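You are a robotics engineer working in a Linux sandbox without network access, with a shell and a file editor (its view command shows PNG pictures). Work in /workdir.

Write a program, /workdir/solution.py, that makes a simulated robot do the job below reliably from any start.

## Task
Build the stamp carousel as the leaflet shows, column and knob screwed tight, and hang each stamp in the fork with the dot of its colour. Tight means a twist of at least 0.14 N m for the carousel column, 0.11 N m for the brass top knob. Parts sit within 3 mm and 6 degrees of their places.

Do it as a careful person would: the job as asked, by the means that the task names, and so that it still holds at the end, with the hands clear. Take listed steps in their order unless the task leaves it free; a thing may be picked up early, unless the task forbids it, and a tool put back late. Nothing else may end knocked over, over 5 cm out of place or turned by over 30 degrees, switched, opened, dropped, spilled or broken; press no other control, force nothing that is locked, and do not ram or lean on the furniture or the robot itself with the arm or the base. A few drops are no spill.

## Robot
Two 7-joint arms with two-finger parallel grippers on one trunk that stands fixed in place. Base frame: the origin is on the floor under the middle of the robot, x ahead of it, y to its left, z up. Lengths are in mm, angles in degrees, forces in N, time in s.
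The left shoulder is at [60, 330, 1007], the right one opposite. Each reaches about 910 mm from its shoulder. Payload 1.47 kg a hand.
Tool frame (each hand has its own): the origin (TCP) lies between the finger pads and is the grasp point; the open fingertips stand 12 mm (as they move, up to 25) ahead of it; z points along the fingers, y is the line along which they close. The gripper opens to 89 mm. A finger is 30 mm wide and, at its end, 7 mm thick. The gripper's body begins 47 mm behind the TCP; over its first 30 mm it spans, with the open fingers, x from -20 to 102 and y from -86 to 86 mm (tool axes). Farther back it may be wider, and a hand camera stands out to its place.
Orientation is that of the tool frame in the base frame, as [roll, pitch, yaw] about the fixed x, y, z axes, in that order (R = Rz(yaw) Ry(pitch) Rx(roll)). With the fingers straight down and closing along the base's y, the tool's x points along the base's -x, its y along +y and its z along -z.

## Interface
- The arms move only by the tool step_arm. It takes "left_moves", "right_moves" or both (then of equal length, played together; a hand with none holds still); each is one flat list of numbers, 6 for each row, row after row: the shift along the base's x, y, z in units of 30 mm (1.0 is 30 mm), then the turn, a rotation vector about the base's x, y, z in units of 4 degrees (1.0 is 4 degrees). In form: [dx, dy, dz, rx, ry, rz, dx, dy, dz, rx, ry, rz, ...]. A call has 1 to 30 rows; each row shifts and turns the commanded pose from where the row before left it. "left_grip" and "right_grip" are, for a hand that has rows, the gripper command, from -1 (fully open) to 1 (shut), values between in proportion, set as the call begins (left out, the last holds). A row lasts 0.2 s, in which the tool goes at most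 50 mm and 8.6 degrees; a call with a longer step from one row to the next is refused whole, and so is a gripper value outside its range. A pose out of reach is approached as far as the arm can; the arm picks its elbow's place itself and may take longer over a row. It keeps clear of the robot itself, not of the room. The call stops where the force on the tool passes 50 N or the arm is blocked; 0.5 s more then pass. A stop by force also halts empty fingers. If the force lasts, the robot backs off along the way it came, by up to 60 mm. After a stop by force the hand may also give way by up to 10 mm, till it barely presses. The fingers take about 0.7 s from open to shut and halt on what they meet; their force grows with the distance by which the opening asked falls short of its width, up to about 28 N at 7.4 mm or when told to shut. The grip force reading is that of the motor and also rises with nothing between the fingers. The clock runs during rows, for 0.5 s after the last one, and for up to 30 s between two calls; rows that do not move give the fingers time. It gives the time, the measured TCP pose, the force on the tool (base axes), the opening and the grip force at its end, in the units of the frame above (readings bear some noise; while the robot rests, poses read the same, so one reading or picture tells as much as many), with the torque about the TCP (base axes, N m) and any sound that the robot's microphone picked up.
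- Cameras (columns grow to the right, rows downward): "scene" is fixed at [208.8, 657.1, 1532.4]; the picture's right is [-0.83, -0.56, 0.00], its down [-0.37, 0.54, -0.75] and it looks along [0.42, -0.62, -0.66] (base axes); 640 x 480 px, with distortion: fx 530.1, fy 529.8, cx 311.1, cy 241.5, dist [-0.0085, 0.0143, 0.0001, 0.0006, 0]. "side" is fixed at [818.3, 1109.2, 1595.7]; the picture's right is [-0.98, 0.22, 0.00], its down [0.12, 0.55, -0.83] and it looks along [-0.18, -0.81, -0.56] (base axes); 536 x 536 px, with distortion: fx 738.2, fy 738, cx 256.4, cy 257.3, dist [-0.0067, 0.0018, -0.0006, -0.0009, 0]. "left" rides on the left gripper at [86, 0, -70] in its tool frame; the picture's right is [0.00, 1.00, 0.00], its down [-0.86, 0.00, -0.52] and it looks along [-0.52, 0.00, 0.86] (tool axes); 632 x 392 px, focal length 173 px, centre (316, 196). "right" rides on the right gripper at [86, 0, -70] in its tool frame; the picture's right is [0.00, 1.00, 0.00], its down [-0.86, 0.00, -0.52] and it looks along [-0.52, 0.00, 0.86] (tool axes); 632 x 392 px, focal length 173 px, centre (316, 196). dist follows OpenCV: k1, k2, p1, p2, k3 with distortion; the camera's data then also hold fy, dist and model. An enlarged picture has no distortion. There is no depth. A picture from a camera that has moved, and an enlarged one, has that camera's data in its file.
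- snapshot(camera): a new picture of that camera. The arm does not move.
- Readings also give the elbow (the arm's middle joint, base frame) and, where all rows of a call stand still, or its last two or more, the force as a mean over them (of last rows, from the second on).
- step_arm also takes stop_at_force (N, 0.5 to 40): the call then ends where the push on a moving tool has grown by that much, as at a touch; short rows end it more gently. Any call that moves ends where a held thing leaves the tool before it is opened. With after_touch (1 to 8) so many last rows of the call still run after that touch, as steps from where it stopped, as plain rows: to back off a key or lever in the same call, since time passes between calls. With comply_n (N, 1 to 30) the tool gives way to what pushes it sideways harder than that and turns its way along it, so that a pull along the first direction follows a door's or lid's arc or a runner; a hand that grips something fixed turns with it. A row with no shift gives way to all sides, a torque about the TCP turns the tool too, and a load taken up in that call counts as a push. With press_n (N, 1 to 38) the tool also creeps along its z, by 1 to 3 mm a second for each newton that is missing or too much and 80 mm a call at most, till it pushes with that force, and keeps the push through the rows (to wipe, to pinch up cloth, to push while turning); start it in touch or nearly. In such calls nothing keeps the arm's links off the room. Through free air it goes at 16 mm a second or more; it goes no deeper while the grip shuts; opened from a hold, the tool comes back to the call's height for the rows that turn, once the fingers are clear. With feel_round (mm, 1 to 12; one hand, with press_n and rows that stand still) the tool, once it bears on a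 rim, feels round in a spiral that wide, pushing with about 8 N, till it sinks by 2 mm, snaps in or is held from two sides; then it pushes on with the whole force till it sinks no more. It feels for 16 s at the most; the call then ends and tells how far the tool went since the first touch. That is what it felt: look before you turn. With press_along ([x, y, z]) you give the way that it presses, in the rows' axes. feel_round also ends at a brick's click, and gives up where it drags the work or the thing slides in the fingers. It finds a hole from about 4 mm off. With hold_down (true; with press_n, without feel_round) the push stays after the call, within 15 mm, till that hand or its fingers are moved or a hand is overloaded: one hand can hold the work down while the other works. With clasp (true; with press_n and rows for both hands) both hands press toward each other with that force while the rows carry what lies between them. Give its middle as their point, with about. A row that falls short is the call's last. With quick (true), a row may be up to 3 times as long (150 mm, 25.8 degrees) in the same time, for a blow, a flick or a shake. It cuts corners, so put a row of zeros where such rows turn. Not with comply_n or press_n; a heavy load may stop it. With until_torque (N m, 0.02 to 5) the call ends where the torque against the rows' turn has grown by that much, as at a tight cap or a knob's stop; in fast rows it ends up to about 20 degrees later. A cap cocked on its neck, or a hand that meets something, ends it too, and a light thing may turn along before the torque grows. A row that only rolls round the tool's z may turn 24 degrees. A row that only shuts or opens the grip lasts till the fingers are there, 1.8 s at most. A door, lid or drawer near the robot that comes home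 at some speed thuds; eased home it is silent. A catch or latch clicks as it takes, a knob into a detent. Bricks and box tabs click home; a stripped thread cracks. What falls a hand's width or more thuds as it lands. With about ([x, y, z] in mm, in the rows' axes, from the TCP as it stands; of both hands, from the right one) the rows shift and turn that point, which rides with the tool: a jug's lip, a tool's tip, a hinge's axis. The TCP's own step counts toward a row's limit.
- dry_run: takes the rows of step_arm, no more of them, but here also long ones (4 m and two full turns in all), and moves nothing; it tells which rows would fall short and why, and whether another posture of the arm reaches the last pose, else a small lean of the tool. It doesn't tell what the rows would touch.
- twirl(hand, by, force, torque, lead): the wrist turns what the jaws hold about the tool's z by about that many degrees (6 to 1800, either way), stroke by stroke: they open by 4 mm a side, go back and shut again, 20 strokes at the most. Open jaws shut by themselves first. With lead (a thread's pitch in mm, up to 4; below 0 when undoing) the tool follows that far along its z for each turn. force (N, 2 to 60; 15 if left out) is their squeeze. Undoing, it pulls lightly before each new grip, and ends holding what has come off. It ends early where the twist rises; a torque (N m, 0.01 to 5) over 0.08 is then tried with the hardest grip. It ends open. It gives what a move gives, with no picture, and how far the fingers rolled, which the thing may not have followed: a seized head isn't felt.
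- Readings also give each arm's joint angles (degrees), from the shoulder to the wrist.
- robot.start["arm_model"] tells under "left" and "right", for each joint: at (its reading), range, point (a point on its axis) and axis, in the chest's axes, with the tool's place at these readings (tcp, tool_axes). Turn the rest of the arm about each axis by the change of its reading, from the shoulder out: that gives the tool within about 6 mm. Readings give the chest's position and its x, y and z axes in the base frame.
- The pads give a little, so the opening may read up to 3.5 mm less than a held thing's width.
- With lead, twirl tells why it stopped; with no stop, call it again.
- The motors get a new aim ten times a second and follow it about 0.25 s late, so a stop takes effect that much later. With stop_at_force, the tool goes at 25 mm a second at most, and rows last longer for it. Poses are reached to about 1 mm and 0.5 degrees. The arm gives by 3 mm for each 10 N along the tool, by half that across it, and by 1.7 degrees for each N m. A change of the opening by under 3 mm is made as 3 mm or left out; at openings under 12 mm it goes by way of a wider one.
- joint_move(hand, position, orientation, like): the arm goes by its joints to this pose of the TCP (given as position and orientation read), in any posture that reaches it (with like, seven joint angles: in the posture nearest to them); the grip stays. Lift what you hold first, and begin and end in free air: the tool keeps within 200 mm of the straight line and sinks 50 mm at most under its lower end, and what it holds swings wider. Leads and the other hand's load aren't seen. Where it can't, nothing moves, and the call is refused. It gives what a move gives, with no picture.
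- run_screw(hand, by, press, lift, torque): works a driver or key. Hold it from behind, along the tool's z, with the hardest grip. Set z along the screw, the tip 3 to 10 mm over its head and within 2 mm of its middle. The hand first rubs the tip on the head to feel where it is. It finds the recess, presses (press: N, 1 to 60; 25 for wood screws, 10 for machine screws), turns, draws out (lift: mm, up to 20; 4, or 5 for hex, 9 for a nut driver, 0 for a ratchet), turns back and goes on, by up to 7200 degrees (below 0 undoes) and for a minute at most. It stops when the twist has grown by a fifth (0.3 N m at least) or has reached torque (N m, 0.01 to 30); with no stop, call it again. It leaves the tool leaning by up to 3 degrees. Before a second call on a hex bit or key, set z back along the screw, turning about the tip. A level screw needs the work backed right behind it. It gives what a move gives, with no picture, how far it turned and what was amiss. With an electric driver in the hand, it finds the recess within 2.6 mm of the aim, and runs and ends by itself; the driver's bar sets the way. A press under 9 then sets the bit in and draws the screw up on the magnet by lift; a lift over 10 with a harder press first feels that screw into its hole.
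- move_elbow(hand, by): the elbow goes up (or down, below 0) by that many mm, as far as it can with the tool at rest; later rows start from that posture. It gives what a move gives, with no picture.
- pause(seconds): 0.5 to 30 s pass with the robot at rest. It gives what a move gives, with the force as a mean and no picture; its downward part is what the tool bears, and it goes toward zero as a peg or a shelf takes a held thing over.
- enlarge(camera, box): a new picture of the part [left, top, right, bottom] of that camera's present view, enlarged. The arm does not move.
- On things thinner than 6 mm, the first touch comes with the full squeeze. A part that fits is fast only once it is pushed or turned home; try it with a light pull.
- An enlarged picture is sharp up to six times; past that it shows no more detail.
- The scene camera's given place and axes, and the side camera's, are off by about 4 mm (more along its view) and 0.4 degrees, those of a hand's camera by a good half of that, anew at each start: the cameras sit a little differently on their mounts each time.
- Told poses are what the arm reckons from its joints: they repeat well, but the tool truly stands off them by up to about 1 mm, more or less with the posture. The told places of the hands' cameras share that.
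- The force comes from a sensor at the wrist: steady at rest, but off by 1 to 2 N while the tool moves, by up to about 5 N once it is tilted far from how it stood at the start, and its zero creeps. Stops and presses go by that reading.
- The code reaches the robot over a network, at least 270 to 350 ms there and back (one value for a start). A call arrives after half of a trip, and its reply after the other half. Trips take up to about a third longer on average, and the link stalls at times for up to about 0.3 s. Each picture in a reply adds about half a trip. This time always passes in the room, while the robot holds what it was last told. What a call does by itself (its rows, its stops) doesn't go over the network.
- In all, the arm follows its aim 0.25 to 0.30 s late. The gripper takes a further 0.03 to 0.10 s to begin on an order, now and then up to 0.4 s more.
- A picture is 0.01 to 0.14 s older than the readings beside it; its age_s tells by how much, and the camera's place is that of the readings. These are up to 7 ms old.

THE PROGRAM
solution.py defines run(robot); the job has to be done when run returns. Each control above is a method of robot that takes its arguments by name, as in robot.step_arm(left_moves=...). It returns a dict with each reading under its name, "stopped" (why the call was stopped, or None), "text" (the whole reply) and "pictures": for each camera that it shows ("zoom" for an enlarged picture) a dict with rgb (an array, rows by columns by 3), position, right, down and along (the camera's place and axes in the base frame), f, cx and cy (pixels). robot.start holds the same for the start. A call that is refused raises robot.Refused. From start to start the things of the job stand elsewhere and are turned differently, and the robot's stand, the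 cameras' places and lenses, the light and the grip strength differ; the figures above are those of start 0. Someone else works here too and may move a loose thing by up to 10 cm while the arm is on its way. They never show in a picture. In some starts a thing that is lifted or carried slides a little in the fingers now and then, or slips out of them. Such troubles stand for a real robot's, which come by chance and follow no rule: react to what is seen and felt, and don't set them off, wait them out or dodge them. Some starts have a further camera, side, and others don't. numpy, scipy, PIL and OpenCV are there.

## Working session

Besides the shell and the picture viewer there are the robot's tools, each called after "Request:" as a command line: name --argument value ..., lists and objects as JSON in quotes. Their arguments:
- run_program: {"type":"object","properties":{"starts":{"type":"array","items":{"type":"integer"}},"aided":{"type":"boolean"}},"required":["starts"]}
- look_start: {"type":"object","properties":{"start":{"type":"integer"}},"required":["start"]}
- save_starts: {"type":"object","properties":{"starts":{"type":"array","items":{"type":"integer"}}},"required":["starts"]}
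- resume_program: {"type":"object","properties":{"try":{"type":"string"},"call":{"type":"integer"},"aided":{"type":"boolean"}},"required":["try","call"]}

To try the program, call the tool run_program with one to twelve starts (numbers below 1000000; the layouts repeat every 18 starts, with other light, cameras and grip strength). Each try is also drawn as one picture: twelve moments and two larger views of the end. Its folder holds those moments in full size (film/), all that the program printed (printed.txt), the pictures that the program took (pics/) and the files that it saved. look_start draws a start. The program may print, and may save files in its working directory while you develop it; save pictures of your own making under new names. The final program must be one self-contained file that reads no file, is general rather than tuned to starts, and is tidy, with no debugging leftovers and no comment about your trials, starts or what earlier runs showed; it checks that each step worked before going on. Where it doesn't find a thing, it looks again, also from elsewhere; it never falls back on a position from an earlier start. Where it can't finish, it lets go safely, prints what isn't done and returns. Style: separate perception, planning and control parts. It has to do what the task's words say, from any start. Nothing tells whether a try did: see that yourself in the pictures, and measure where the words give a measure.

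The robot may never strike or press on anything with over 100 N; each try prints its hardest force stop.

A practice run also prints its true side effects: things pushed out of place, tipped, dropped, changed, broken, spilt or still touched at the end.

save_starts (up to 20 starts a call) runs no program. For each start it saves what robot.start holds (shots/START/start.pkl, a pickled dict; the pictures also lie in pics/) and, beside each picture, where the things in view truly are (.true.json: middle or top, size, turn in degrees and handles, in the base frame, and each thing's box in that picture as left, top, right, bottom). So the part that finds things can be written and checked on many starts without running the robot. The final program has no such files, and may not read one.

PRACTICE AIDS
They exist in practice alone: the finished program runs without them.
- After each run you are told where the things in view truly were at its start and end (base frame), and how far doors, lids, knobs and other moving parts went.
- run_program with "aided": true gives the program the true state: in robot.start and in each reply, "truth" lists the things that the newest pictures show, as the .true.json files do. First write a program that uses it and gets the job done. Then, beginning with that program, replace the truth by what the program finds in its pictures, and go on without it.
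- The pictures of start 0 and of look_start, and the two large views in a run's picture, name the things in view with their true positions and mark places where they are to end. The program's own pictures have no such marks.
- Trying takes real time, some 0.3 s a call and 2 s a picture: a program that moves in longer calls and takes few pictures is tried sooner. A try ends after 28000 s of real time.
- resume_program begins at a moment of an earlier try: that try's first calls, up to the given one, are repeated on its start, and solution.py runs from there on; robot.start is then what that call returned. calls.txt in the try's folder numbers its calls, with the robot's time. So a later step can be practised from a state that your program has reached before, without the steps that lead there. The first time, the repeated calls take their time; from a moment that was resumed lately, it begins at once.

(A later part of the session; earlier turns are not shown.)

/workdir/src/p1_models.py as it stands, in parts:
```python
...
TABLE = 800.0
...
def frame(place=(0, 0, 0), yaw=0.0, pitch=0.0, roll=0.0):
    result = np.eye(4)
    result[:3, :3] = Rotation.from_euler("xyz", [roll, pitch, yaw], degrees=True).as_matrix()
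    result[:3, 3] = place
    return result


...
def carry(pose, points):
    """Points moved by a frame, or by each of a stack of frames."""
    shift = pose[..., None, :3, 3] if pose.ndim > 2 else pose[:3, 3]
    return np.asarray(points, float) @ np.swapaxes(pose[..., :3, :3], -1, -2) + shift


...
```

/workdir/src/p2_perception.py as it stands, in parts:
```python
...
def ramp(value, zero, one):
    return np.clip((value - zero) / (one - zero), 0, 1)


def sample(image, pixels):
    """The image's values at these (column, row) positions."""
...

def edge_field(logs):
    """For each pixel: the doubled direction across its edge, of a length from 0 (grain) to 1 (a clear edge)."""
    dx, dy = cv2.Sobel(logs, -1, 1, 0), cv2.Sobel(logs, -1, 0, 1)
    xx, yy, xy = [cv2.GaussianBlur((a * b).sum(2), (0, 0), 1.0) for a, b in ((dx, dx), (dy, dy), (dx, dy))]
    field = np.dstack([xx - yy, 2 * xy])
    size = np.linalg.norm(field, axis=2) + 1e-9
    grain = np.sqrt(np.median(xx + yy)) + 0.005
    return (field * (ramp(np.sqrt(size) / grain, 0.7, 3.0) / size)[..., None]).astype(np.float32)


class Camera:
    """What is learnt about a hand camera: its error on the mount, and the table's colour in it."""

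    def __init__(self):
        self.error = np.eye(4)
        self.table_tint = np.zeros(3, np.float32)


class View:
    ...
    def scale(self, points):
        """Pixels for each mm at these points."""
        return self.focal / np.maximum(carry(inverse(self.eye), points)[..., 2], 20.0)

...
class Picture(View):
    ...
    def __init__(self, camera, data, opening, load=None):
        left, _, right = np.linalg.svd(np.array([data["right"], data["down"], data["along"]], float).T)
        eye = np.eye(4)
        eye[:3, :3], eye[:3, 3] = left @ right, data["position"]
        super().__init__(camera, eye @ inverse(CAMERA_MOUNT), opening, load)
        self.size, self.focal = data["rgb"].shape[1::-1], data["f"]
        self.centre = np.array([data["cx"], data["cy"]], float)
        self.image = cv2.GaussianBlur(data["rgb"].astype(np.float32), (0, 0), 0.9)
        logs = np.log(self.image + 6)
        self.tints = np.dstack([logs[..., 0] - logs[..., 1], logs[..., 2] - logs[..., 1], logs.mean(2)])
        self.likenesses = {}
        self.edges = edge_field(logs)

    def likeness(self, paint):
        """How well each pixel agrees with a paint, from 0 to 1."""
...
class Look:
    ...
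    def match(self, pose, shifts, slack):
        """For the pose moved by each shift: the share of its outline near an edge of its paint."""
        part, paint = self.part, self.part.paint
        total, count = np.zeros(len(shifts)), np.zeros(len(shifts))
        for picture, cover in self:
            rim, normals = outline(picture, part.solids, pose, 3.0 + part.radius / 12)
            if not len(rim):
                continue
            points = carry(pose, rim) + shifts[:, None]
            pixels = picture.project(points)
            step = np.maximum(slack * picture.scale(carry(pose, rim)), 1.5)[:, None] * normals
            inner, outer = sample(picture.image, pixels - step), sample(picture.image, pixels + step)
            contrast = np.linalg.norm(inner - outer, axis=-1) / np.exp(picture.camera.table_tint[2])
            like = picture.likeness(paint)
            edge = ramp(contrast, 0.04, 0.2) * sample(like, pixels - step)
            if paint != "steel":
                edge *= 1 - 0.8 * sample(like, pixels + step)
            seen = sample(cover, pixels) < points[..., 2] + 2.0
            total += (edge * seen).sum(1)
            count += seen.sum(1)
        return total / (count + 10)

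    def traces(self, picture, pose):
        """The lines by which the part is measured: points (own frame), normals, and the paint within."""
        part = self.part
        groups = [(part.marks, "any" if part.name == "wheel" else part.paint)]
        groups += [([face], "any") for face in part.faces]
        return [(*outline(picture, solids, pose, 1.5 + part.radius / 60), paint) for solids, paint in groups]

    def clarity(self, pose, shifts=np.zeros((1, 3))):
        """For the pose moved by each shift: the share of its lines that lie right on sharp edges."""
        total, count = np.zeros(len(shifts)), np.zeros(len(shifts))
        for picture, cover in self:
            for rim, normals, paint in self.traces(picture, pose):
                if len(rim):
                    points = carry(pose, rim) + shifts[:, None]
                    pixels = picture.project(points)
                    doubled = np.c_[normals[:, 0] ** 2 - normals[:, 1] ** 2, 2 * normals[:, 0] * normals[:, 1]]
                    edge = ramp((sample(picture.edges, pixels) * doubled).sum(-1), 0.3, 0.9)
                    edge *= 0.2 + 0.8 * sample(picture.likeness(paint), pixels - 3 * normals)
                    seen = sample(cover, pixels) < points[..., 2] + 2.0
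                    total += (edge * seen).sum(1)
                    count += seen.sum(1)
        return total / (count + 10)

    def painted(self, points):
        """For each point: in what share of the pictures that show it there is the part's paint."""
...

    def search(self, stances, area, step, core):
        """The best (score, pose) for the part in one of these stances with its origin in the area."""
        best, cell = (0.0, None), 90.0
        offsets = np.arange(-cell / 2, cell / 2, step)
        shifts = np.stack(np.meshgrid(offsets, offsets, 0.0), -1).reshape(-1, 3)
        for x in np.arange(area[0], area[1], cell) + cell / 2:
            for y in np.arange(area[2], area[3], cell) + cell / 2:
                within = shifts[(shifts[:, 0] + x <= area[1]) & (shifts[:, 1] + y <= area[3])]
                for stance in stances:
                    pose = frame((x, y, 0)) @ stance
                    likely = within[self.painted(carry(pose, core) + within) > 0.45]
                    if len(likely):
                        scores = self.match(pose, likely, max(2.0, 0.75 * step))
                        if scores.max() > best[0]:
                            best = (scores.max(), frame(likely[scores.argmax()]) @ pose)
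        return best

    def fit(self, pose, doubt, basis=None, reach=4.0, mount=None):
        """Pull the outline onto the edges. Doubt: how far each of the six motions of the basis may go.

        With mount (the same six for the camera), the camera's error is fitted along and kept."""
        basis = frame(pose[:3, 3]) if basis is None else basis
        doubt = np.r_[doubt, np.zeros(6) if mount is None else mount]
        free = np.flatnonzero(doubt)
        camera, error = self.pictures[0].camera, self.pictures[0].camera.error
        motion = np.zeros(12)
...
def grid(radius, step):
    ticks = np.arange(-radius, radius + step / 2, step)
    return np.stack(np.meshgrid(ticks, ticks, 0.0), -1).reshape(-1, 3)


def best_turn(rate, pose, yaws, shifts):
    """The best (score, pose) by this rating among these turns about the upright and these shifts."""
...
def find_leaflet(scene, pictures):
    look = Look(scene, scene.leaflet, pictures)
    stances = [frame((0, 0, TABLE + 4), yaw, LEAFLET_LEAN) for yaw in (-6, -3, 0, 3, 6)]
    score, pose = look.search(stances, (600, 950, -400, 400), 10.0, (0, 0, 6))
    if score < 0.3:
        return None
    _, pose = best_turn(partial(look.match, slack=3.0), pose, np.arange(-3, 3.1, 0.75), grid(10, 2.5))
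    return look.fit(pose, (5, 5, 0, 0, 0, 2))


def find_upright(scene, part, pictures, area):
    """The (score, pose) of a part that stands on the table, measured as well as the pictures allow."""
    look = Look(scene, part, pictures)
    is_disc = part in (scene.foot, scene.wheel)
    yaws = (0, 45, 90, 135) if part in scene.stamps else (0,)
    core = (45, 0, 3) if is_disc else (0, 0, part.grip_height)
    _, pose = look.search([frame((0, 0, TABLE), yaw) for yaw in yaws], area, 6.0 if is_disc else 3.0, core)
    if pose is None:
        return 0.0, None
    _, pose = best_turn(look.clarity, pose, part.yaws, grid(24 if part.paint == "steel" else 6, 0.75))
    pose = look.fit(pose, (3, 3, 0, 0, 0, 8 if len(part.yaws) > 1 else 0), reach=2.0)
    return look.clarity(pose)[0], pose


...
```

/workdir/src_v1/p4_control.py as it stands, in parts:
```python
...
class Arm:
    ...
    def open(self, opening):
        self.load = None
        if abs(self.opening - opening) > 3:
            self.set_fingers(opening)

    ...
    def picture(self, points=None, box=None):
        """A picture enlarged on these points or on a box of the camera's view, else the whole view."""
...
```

View /tmp/a.png

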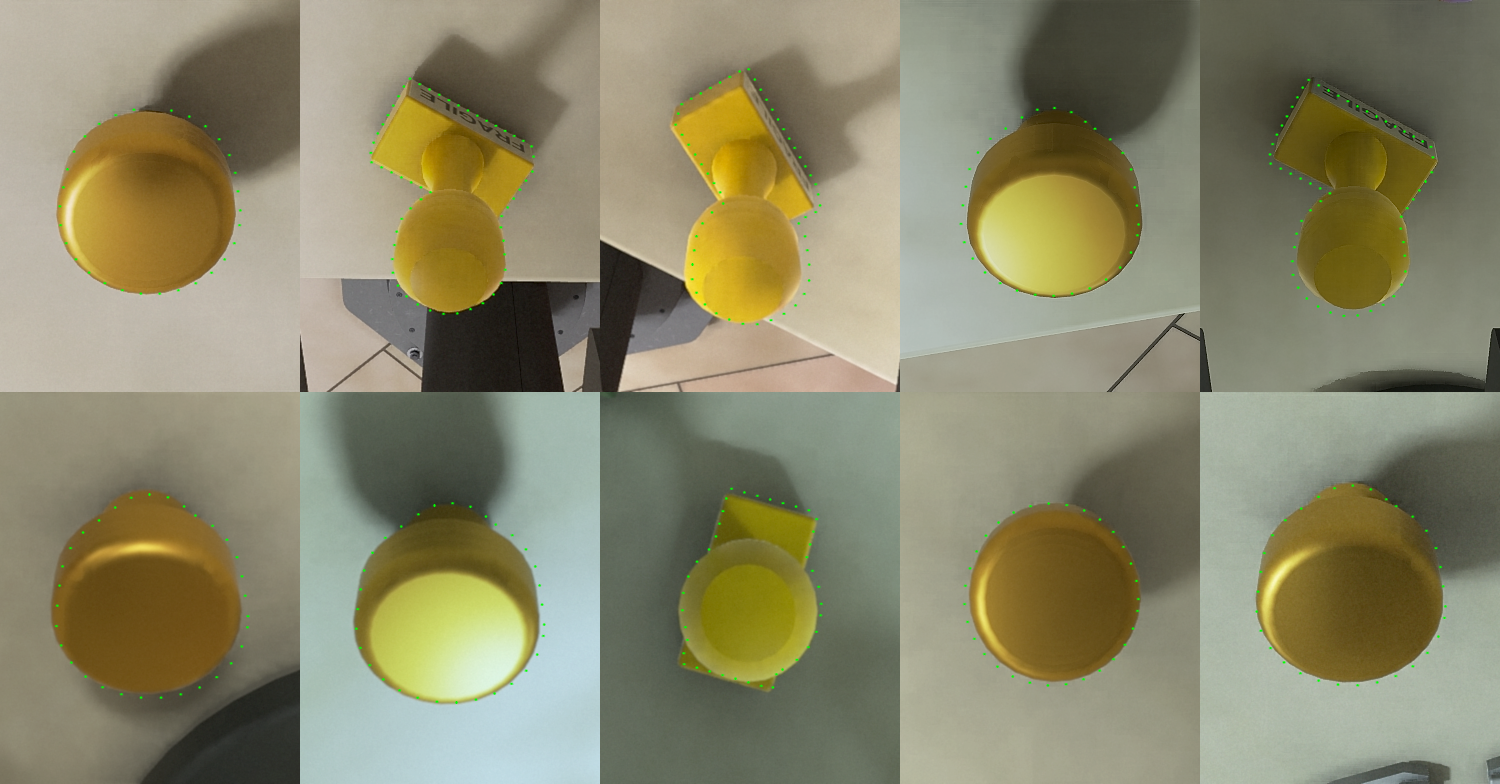

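```bash
cd /workdir && python3 - <<'E'
p='src/p2_perception.py'; s=open(p).read()
s=s.replace('''        self.likenesses = {}
        self.edges = edge_field(logs)

''','''        self.likenesses, self.fields = {}, {}

    def edges(self, blur):
        """For each pixel: the doubled direction across its edge, from 0 long (grain) to 1 (a clear edge)."""
        if blur not in self.fields:
            logs = cv2.GaussianBlur(np.log(self.image + 6), (0, 0), 0.7 * blur - 0.6)
            dx, dy = blur * cv2.Sobel(logs, -1, 1, 0), blur * cv2.Sobel(logs, -1, 0, 1)
            xx, yy, xy = [cv2.GaussianBlur((a * b).sum(2), (0, 0), blur) for a, b in ((dx, dx), (dy, dy), (dx, dy))]
            field = np.dstack([xx - yy, 2 * xy])
            size = np.linalg.norm(field, axis=2) + 1e-9
            grain = np.sqrt(np.median(xx + yy)) + 0.005
            self.fields[blur] = (field * (ramp(np.sqrt(size) / grain, 0.7, 3.0) / size)[..., None]).astype(np.float32)
        return self.fields[blur]

''')
s=s.replace(s[s.index("def edge_field("):s.index("class Camera:")],'')
s=s.replace('''                    edge = ramp((sample(picture.edges, pixels) * doubled).sum(-1), 0.3, 0.9)
                    edge *= 0.2 + 0.8 * sample(picture.likeness(paint), pixels - 3 * normals)''','''                    edge = ramp((sample(picture.edges(blur), pixels) * doubled).sum(-1), 0.3, 0.9)
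                    edge *= 0.2 + 0.8 * sample(picture.likeness(paint), pixels - 2.5 * blur * normals)''')
s=s.replace('''        for picture, cover in self:
            for rim, normals, paint in self.traces(picture, pose):
                if len(rim):''','''        for picture, cover in self:
            blur = int(np.clip(picture.scale(carry(pose, (0, 0, self.part.height / 2))) / 2.2 + 0.5, 1, 3))
            for rim, normals, paint in self.traces(picture, pose):
                if len(rim):''')
old=s[s.index("    def search("):s.index("    def fit(")]
new='''    def search(self, stances, area, step, core):
        """Likely (score, pose) pairs, the best first, for the part in these stances with its origin in the area."""
        found, cell = [], 90.0
        offsets = np.arange(-cell / 2, cell / 2, step)
        shifts = np.stack(np.meshgrid(offsets, offsets, 0.0), -1).reshape(-1, 3)
        for x in np.arange(area[0], area[1], cell) + cell / 2:
            for y in np.arange(area[2], area[3], cell) + cell / 2:
                within = shifts[(shifts[:, 0] + x <= area[1]) & (shifts[:, 1] + y <= area[3])]
                for stance in stances:
                    pose = frame((x, y, 0)) @ stance
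                    likely = within[self.painted(carry(pose, core) + within) > 0.45]
                    if len(likely):
                        scores = self.match(pose, likely, max(2.0, 0.75 * step))
                        found.append((scores.max(), frame(likely[scores.argmax()]) @ pose))
        return sorted(found, key=lambda option: -option[0])

'''
s=s.replace(old,new)
s=s.replace('''    score, pose = look.search(stances, (600, 950, -400, 400), 10.0, (0, 0, 6))
    if score < 0.3:
        return None
    _, pose = best_turn(partial(look.match, slack=3.0), pose,''','''    found = look.search(stances, (600, 950, -400, 400), 10.0, (0, 0, 6))
    if not found or found[0][0] < 0.3:
        return None
    _, pose = best_turn(partial(look.match, slack=3.0), found[0][1],''')
old=s[s.index("    _, pose = look.search([frame((0, 0, TABLE), yaw)"):s.index("    pose = look.fit(pose, (3, 3, 0, 0, 0, 8")]
new='''    found = look.search([frame((0, 0, TABLE), yaw) for yaw in yaws], area, 6.0 if is_disc else 3.0, core)
    if not found:
        return 0.0, None
    count, shifts = (12, grid(24, 1.0)) if part.paint == "steel" else (2, grid(6, 1.0))
    options = [best_turn(look.clarity, pose, part.yaws, shifts) for _, pose in found[:count]]
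    _, pose = max(options, key=lambda option: option[0])
'''
s=s.replace(old,new)
open(p,'w').write(s)
E
python3 dev/t9.py
```

```text
hover column       34 err [0.66 1.57 1.64] score min [0.68 0.69 0.72] false max [0.53 0.54] bias x 0.35 yaw [0. 0.]
hover knob         20 err [0.79 1.22 1.52] score min [0.64 0.66 0.69] false max [0.39 0.4 ] bias x 0.28 yaw [0. 0.]
hover yellow stamp 21 err [1.16 2.04 3.  ] score min [0.46 0.47 0.48] false max [0.45 0.45] bias x 0.53 yaw [2.6  2.73]
hover black stamp  21 err [0.9  1.63 2.22] score min [0.58 0.59 0.65] false max [0.43 0.43] bias x 0.30 yaw [3.84 5.91]
sv foot            12 err [0.9  1.15 1.64] score min [0.92 0.94 0.95] false max [0. 0.] bias x 0.00 yaw [0. 0.]
sv wheel           12 err [0.78 1.35 1.84] score min [0.81 0.82 0.83] false max [0. 0.] bias x 0.00 yaw [1.21 2.12]
sv red stamp       12 err [1.01 2.74 2.95] score min [0.67 0.76 0.76] false max [0. 0.] bias x 0.00 yaw [3.55 4.81]
sv yellow stamp    12 err [1.4  1.63 1.91] score min [0.62 0.69 0.73] false max [0. 0.] bias x 0.00 yaw [5.7  5.75]
sv green stamp     12 err [1.29 1.63 2.25] score min [0.69 0.73 0.79] false max [0. 0.] bias x 0.00 yaw [2.43 3.89]
sv blue stamp      12 err [1.49 1.99 2.35] score min [0.68 0.81 0.84] false max [0. 0.] bias x 0.00 yaw [1.72 3.33]
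sv purple stamp    12 err [1.18 1.49 3.26] score min [0.68 0.73 0.73] false max [0. 0.] bias x 0.00 yaw [3.76 4.03]
sv black stamp     12 err [1.38 2.07 3.52] score min [0.63 0.68 0.69] false max [0. 0.] bias x 0.00 yaw [2.79 5.29]
sv knob            12 err [1.08 1.46 1.52] score min [0.8  0.83 0.84] false max [0. 0.] bias x 0.00 yaw [0. 0.]
sv column          12 err [  1.49 155.92 850.43] score min [0.37 0.47 0.6 ] false max [0. 0.] bias x 0.00 yaw [0. 0.]
149.17223858833313
```

```bash
cd /workdir && ls && wc -l src/*.py dev/*.py && cat tools/build.sh && cat src/p1_models.py
```

```text
__pycache__
dev
pics
runs
shots
solution.py
src
src_v1
start0
tools
view
   265 src/p1_models.py
   381 src/p2_perception.py
   379 src/p3_planning.py
   128 src/p4_control.py
   412 src/p5_job.py
    60 dev/base0.py
    31 dev/c1.py
    33 dev/col1.py
    47 dev/d1.py
    17 dev/d2.py
    33 dev/e1.py
    22 dev/e2.py
    22 dev/e3.py
    24 dev/e4.py
    67 dev/eng0.py
   121 dev/hooks.py
    44 dev/m1.py
    31 dev/off.py
    23 dev/t1.py
    16 dev/t2.py
     6 dev/t3.py
    43 dev/t4.py
    15 dev/t5.py
    24 dev/t6.py
    11 dev/t7.py
     7 dev/t8.py
    19 dev/t9.py
  2281 total
#!/bin/bash
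# build.sh final | dev [STOP] [RESUME tuple]
cd /workdir
cat src/p*.py > solution.py
if [ "$1" = dev ]; then printf '\n_STOP=%s\n_RESUME=%s\n' "${2:-None}" "${3:-None}" >> solution.py; cat dev/hooks.py >> solution.py; fi
python3 -m py_compile solution.py && echo built
"""Builds the stamp carousel: column on foot, wheel on column, knob on top, six stamps in their forks.

Lengths are in mm and angles in degrees. The file has five parts: models, perception, planning,
control and the job. A hand's pose is q = (x, y, z, azimuth, tilt): the tool's x points toward the
azimuth, the fingers lean that way by the tilt, and the line along which they close stays level.
"""
import itertools
from functools import lru_cache, partial

import cv2
import numpy as np
from scipy.optimize import linear_sum_assignment
from scipy.spatial.transform import Rotation

# ======================================================================================
# Models: frames, solids, the parts and the hand
# ======================================================================================

TABLE = 800.0
WORK_AREA = (330.0, 940.0, -620.0, 620.0)
SHOULDERS = {"left": np.array([60.0, 330.0, 1007.0]), "right": np.array([60.0, -330.0, 1007.0])}
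COLOURS = ("red", "yellow", "green", "blue", "purple", "black")

COLUMN_SEAT, WHEEL_SEAT, KNOB_SEAT = 24.0, 130.0, 152.0    # heights over the foot's underside
PLATE = 3.0                                                # thickness of the wheel
DOT_RING, FORK_RING = 32.0, 56.6                           # radii on the wheel
STAMP_HANG = 54.0                                          # height of a stamp's head underside
LEAFLET_LEAN = 30.0
FINGERTIP = 25.5                                           # ahead of the TCP, fingers near shut


class Trouble(Exception):
    """A step did not work out; it may be tried again."""


def wrap(angle):
    return (np.asarray(angle) + 180.0) % 360.0 - 180.0


def heading(angle):
    return np.array([np.cos(np.radians(angle)), np.sin(np.radians(angle)), 0.0])


def frame(place=(0, 0, 0), yaw=0.0, pitch=0.0, roll=0.0):
    result = np.eye(4)
    result[:3, :3] = Rotation.from_euler("xyz", [roll, pitch, yaw], degrees=True).as_matrix()
    result[:3, 3] = place
    return result


def nudge(step):
    """The frame for a shift (three numbers) and a rotation vector (three more)."""
    result = np.eye(4)
    result[:3, :3] = Rotation.from_rotvec(step[3:6], degrees=True).as_matrix()
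    result[:3, 3] = step[:3]
    return result


def inverse(pose):
    return np.linalg.inv(pose)


def carry(pose, points):
    """Points moved by a frame, or by each of a stack of frames."""
    shift = pose[..., None, :3, 3] if pose.ndim > 2 else pose[:3, 3]
    return np.asarray(points, float) @ np.swapaxes(pose[..., :3, :3], -1, -2) + shift


def yaw_of(pose):
    return float(np.degrees(np.arctan2(-pose[0, 1], pose[1, 1])))


def lean_of(pose):
    return float(np.degrees(np.arccos(np.clip(pose[2, 2], -1, 1))))


def tool_frame(q):
    q = np.asarray(q, float)
    ca, sa = np.cos(np.radians(q[..., 3])), np.sin(np.radians(q[..., 3]))
    ct, st = np.cos(np.radians(q[..., 4])), np.sin(np.radians(q[..., 4]))
    zero = np.zeros_like(ca)
    rows = [[ct * ca, sa, st * ca, q[..., 0]], [ct * sa, -ca, st * sa, q[..., 1]],
            [st, zero, -ct, q[..., 2]], [zero, zero, zero, zero + 1]]
    return np.stack([np.stack(row, -1) for row in rows], -2)


def tool_pose(tool):
    azimuth = np.degrees(np.arctan2(tool[0, 1], -tool[1, 1]))
    return np.r_[tool[:3, 3], azimuth, np.degrees(np.arctan2(tool[2, 0], -tool[2, 2]))]


def shifted(q, shift):
    return np.asarray(q, float) + np.r_[shift, 0.0, 0.0]


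def raised(q, height):
    return shifted(q, (0.0, 0.0, height))


class Solid:
    """A convex piece: its corners give the outline, a box or cylinder round it the distance."""

    def __init__(self, corners, is_round):
        self.corners, self.is_round = np.asarray(corners, float), is_round
        low, high = self.corners.min(0), self.corners.max(0)
        self.middle, self.half = (low + high) / 2, (high - low) / 2

    def distance(self, points):
        gap = np.abs(points - self.middle)
        if self.is_round:
            gap = np.stack([np.hypot(gap[..., 0], gap[..., 1]), gap[..., 2]], -1) - self.half[1:]
        else:
            gap = gap - self.half
        return np.linalg.norm(np.maximum(gap, 0), axis=-1) + np.minimum(gap.max(-1), 0)

    def skin(self, step):
        """Points spread over the surface, about a step apart."""
        axes = [np.linspace(-h, h, int(np.ceil(2 * h / step)) + 1) for h in self.half]
        points = np.stack(np.meshgrid(*axes), -1).reshape(-1, 3)
        points = points[(np.abs(points) > self.half - 1e-6).any(1)]
        if self.is_round:
            radius = np.maximum(np.hypot(points[:, 0], points[:, 1]), 1e-6)
            points[:, :2] *= np.minimum(1, self.half[0] / radius)[:, None]
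        return points + self.middle


def turned(*profile, at=(0, 0, 0)):
    """A solid of revolution through these (radius, height) points."""
    count = 4 * int(4 * np.sqrt(max(r for r, _ in profile)))
    angles = np.linspace(0, 2 * np.pi, count, endpoint=False)
    rings = [np.c_[r * np.cos(angles), r * np.sin(angles), np.full(count, z)] for r, z in profile]
    return Solid(np.concatenate(rings) + at, True)


def block(xs, ys, zs):
    return Solid(list(itertools.product(xs, ys, zs)), False)


class Part:
    """A thing of the job: its shape, how it is gripped, and where it is believed to be."""

    def __init__(self, name, paint, solids, grip_height=0.0, lowest_tip=0.0, width=0.0, yaws=(0,)):
        self.name, self.paint, self.solids = name, paint, solids
        self.grip_height, self.lowest_tip, self.width = grip_height, lowest_tip, width
        self.yaws = yaws            # the turns about its axis at which it looks different
        self.marks = solids         # what is measured for an exact pose
        self.faces = []             # flat tops whose rims show within the outline
        self.bulk = solids          # what the hand keeps clear of
        self.skin = np.concatenate([solid.skin(11.0) for solid in solids[:4]])
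        self.height = max(solid.corners[:, 2].max() for solid in solids)
        self.radius = max(np.hypot(*solid.corners[:, :2].T).max() for solid in solids)
        self.pose = None
        self.mounted = False
        self.label = 0.0            # stamps: evidence that the label is on the -y face of the pose

    @property
    def place(self):
        return self.pose[:3, 3]


def make_stamp(colour):
    solids = [block((-20, 20), (-10.5, 10.5), (2.5, 17)), turned((8.3, 17), (8.3, 20), (4.75, 32)),
              turned((4.75, 32), (4.75, 54)), turned((10.8, 54), (12, 58), (12, 68), (8, 74))]
    return Part(colour + " stamp", colour, solids, 63.0, 56.5, 24.0, range(0, 180, 15))


def make_wheel():
    wheel = Part("wheel", "grey", [turned((75, 0), (75, PLATE)), turned((13, PLATE), (13, 21))],
                 13.0, 5.0, 26.0, range(0, 60, 6))
    wheel.marks = [turned((6.05, PLATE), at=DOT_RING * heading(60 * k)) for k in range(6)]
    wheel.faces = [turned((13, 21)), turned((5.25, 21))]
    return wheel


def make_foot():
    solids = [turned((63.65, 0), (63.65, 9), (61.7, 11), (13, 19)), turned((13, 19), (13, 24)),
              turned((4, 24), (4, 38))]
    foot = Part("foot", "black", solids, 22.0, 19.0, 26.0)
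    foot.marks = solids[:1]
    return foot


def make_column():
    solids = [turned((11, 0), (11, 106)), turned((5, 106), (5, 128)), turned((3, 128), (3, 139))]
    column = Part("column", "steel", solids, 93.0, 80.0, 22.0)
    column.faces = [turned((11, 106))]
    return column


def make_knob():
    solids = [turned((8, 0), (8, 15)), turned((14, 15), (14, 25), (12.3, 26.6))]
    return Part("knob", "brass", solids, 20.0, 5.0, 28.0)


def make_leaflet():
    """Its frame stands at the middle of the lower edge, with z up the leaning sheet."""
    sheet = block((0, 5), np.linspace(-210, 210, 9), np.linspace(0, 300, 9))
    leaflet = Part("leaflet", "grey", [sheet])
    leaflet.bulk = [block((-4, 150), (-214, 214), (-4, 304))]
    return leaflet


CAMERA_MOUNT = np.array([[0, -0.8559, -0.5172, 86], [1, 0, 0, 0], [0, -0.5172, 0.8559, -70], [0, 0, 0, 1]])
PICTURE = (632, 392)
FOCAL = 173.3


@lru_cache(maxsize=None)
def finger_solids(opening):
    """Fingers, linkage and palm in the tool frame, at an opening in whole mm."""
    tip = np.interp(opening, (22, 40, 60, 89), (FINGERTIP, 24.5, 21.5, 13))
    solids = [block((-20, 20), (-52, 52), (-80, -47))]
    for side in (-1, 1):
        inner = side * opening / 2
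        solids += [block((-14, 14), (inner, inner + side * 7), (tip - 16, tip)),
                   block((-15, 15), (inner, inner + side * 13), (tip - 40, tip - 16)),
                   block((-16, 16), (inner, inner + side * 22), (tip - 58, tip - 40)),
                   block((-16, 16), (inner, inner + side * 42), (-80, tip - 58))]
    return solids


@lru_cache(maxsize=None)
def hand_skin(opening):
    """Points on the whole hand in the tool frame: fingers, body, camera with its stalk, wrist."""
    bulk = [block((-29, 29), (-52, 52), (-110, -80)), block((-38, 38), (-52, 52), (-150, -110)),
            block((66, 106), (-24, 24), (-92, -47)), block((38, 80), (-10, 10), (-135, -85)),
            block((-64, -38), (-22, 22), (-155, -100)), turned((50, -290), (50, -150))]
    return np.concatenate([solid.skin(12.0) for solid in finger_solids(opening)]
                          + [solid.skin(20.0) for solid in bulk])


class Scene:
    """All that is believed about the things on the table."""

    def __init__(self):
        self.leaflet, self.foot, self.column = make_leaflet(), make_foot(), make_column()
        self.wheel, self.knob = make_wheel(), make_knob()
        self.stamps = [make_stamp(colour) for colour in COLOURS]
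        self.parts = [self.leaflet, self.foot, self.wheel, *self.stamps, self.knob, self.column]
        self.forks = {}         # colour: direction of its fork in the wheel's frame
        self.table_span = None  # the corners of a rectangle that is known to be table
        self.is_surveyed = False

    def floor(self):
        """The height below which the hand may not go: over everything, while nothing is known."""
        return TABLE - 3 if self.is_surveyed else TABLE + self.column.height

    def wall(self):
        return 700.0 if self.leaflet.pose is None else self.leaflet.place[0] + 180

    def tallest_loose(self):
        return TABLE + max(part.height * (not part.mounted) for part in self.parts[1:])

    def placed(self, without=()):
        return [part for part in self.parts if part.pose is not None and part not in without]

    def seat(self, part):
        """Where a part belongs on the carousel."""
        if part in self.stamps:
            fork = self.forks[part.paint]
            spot = FORK_RING * heading(fork) + (0, 0, PLATE - STAMP_HANG)
            return self.wheel.pose @ frame(spot, fork + 90)
        height = {self.column: COLUMN_SEAT, self.wheel: WHEEL_SEAT, self.knob: KNOB_SEAT}[part]
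        return frame(self.foot.place + (0, 0, height))
```

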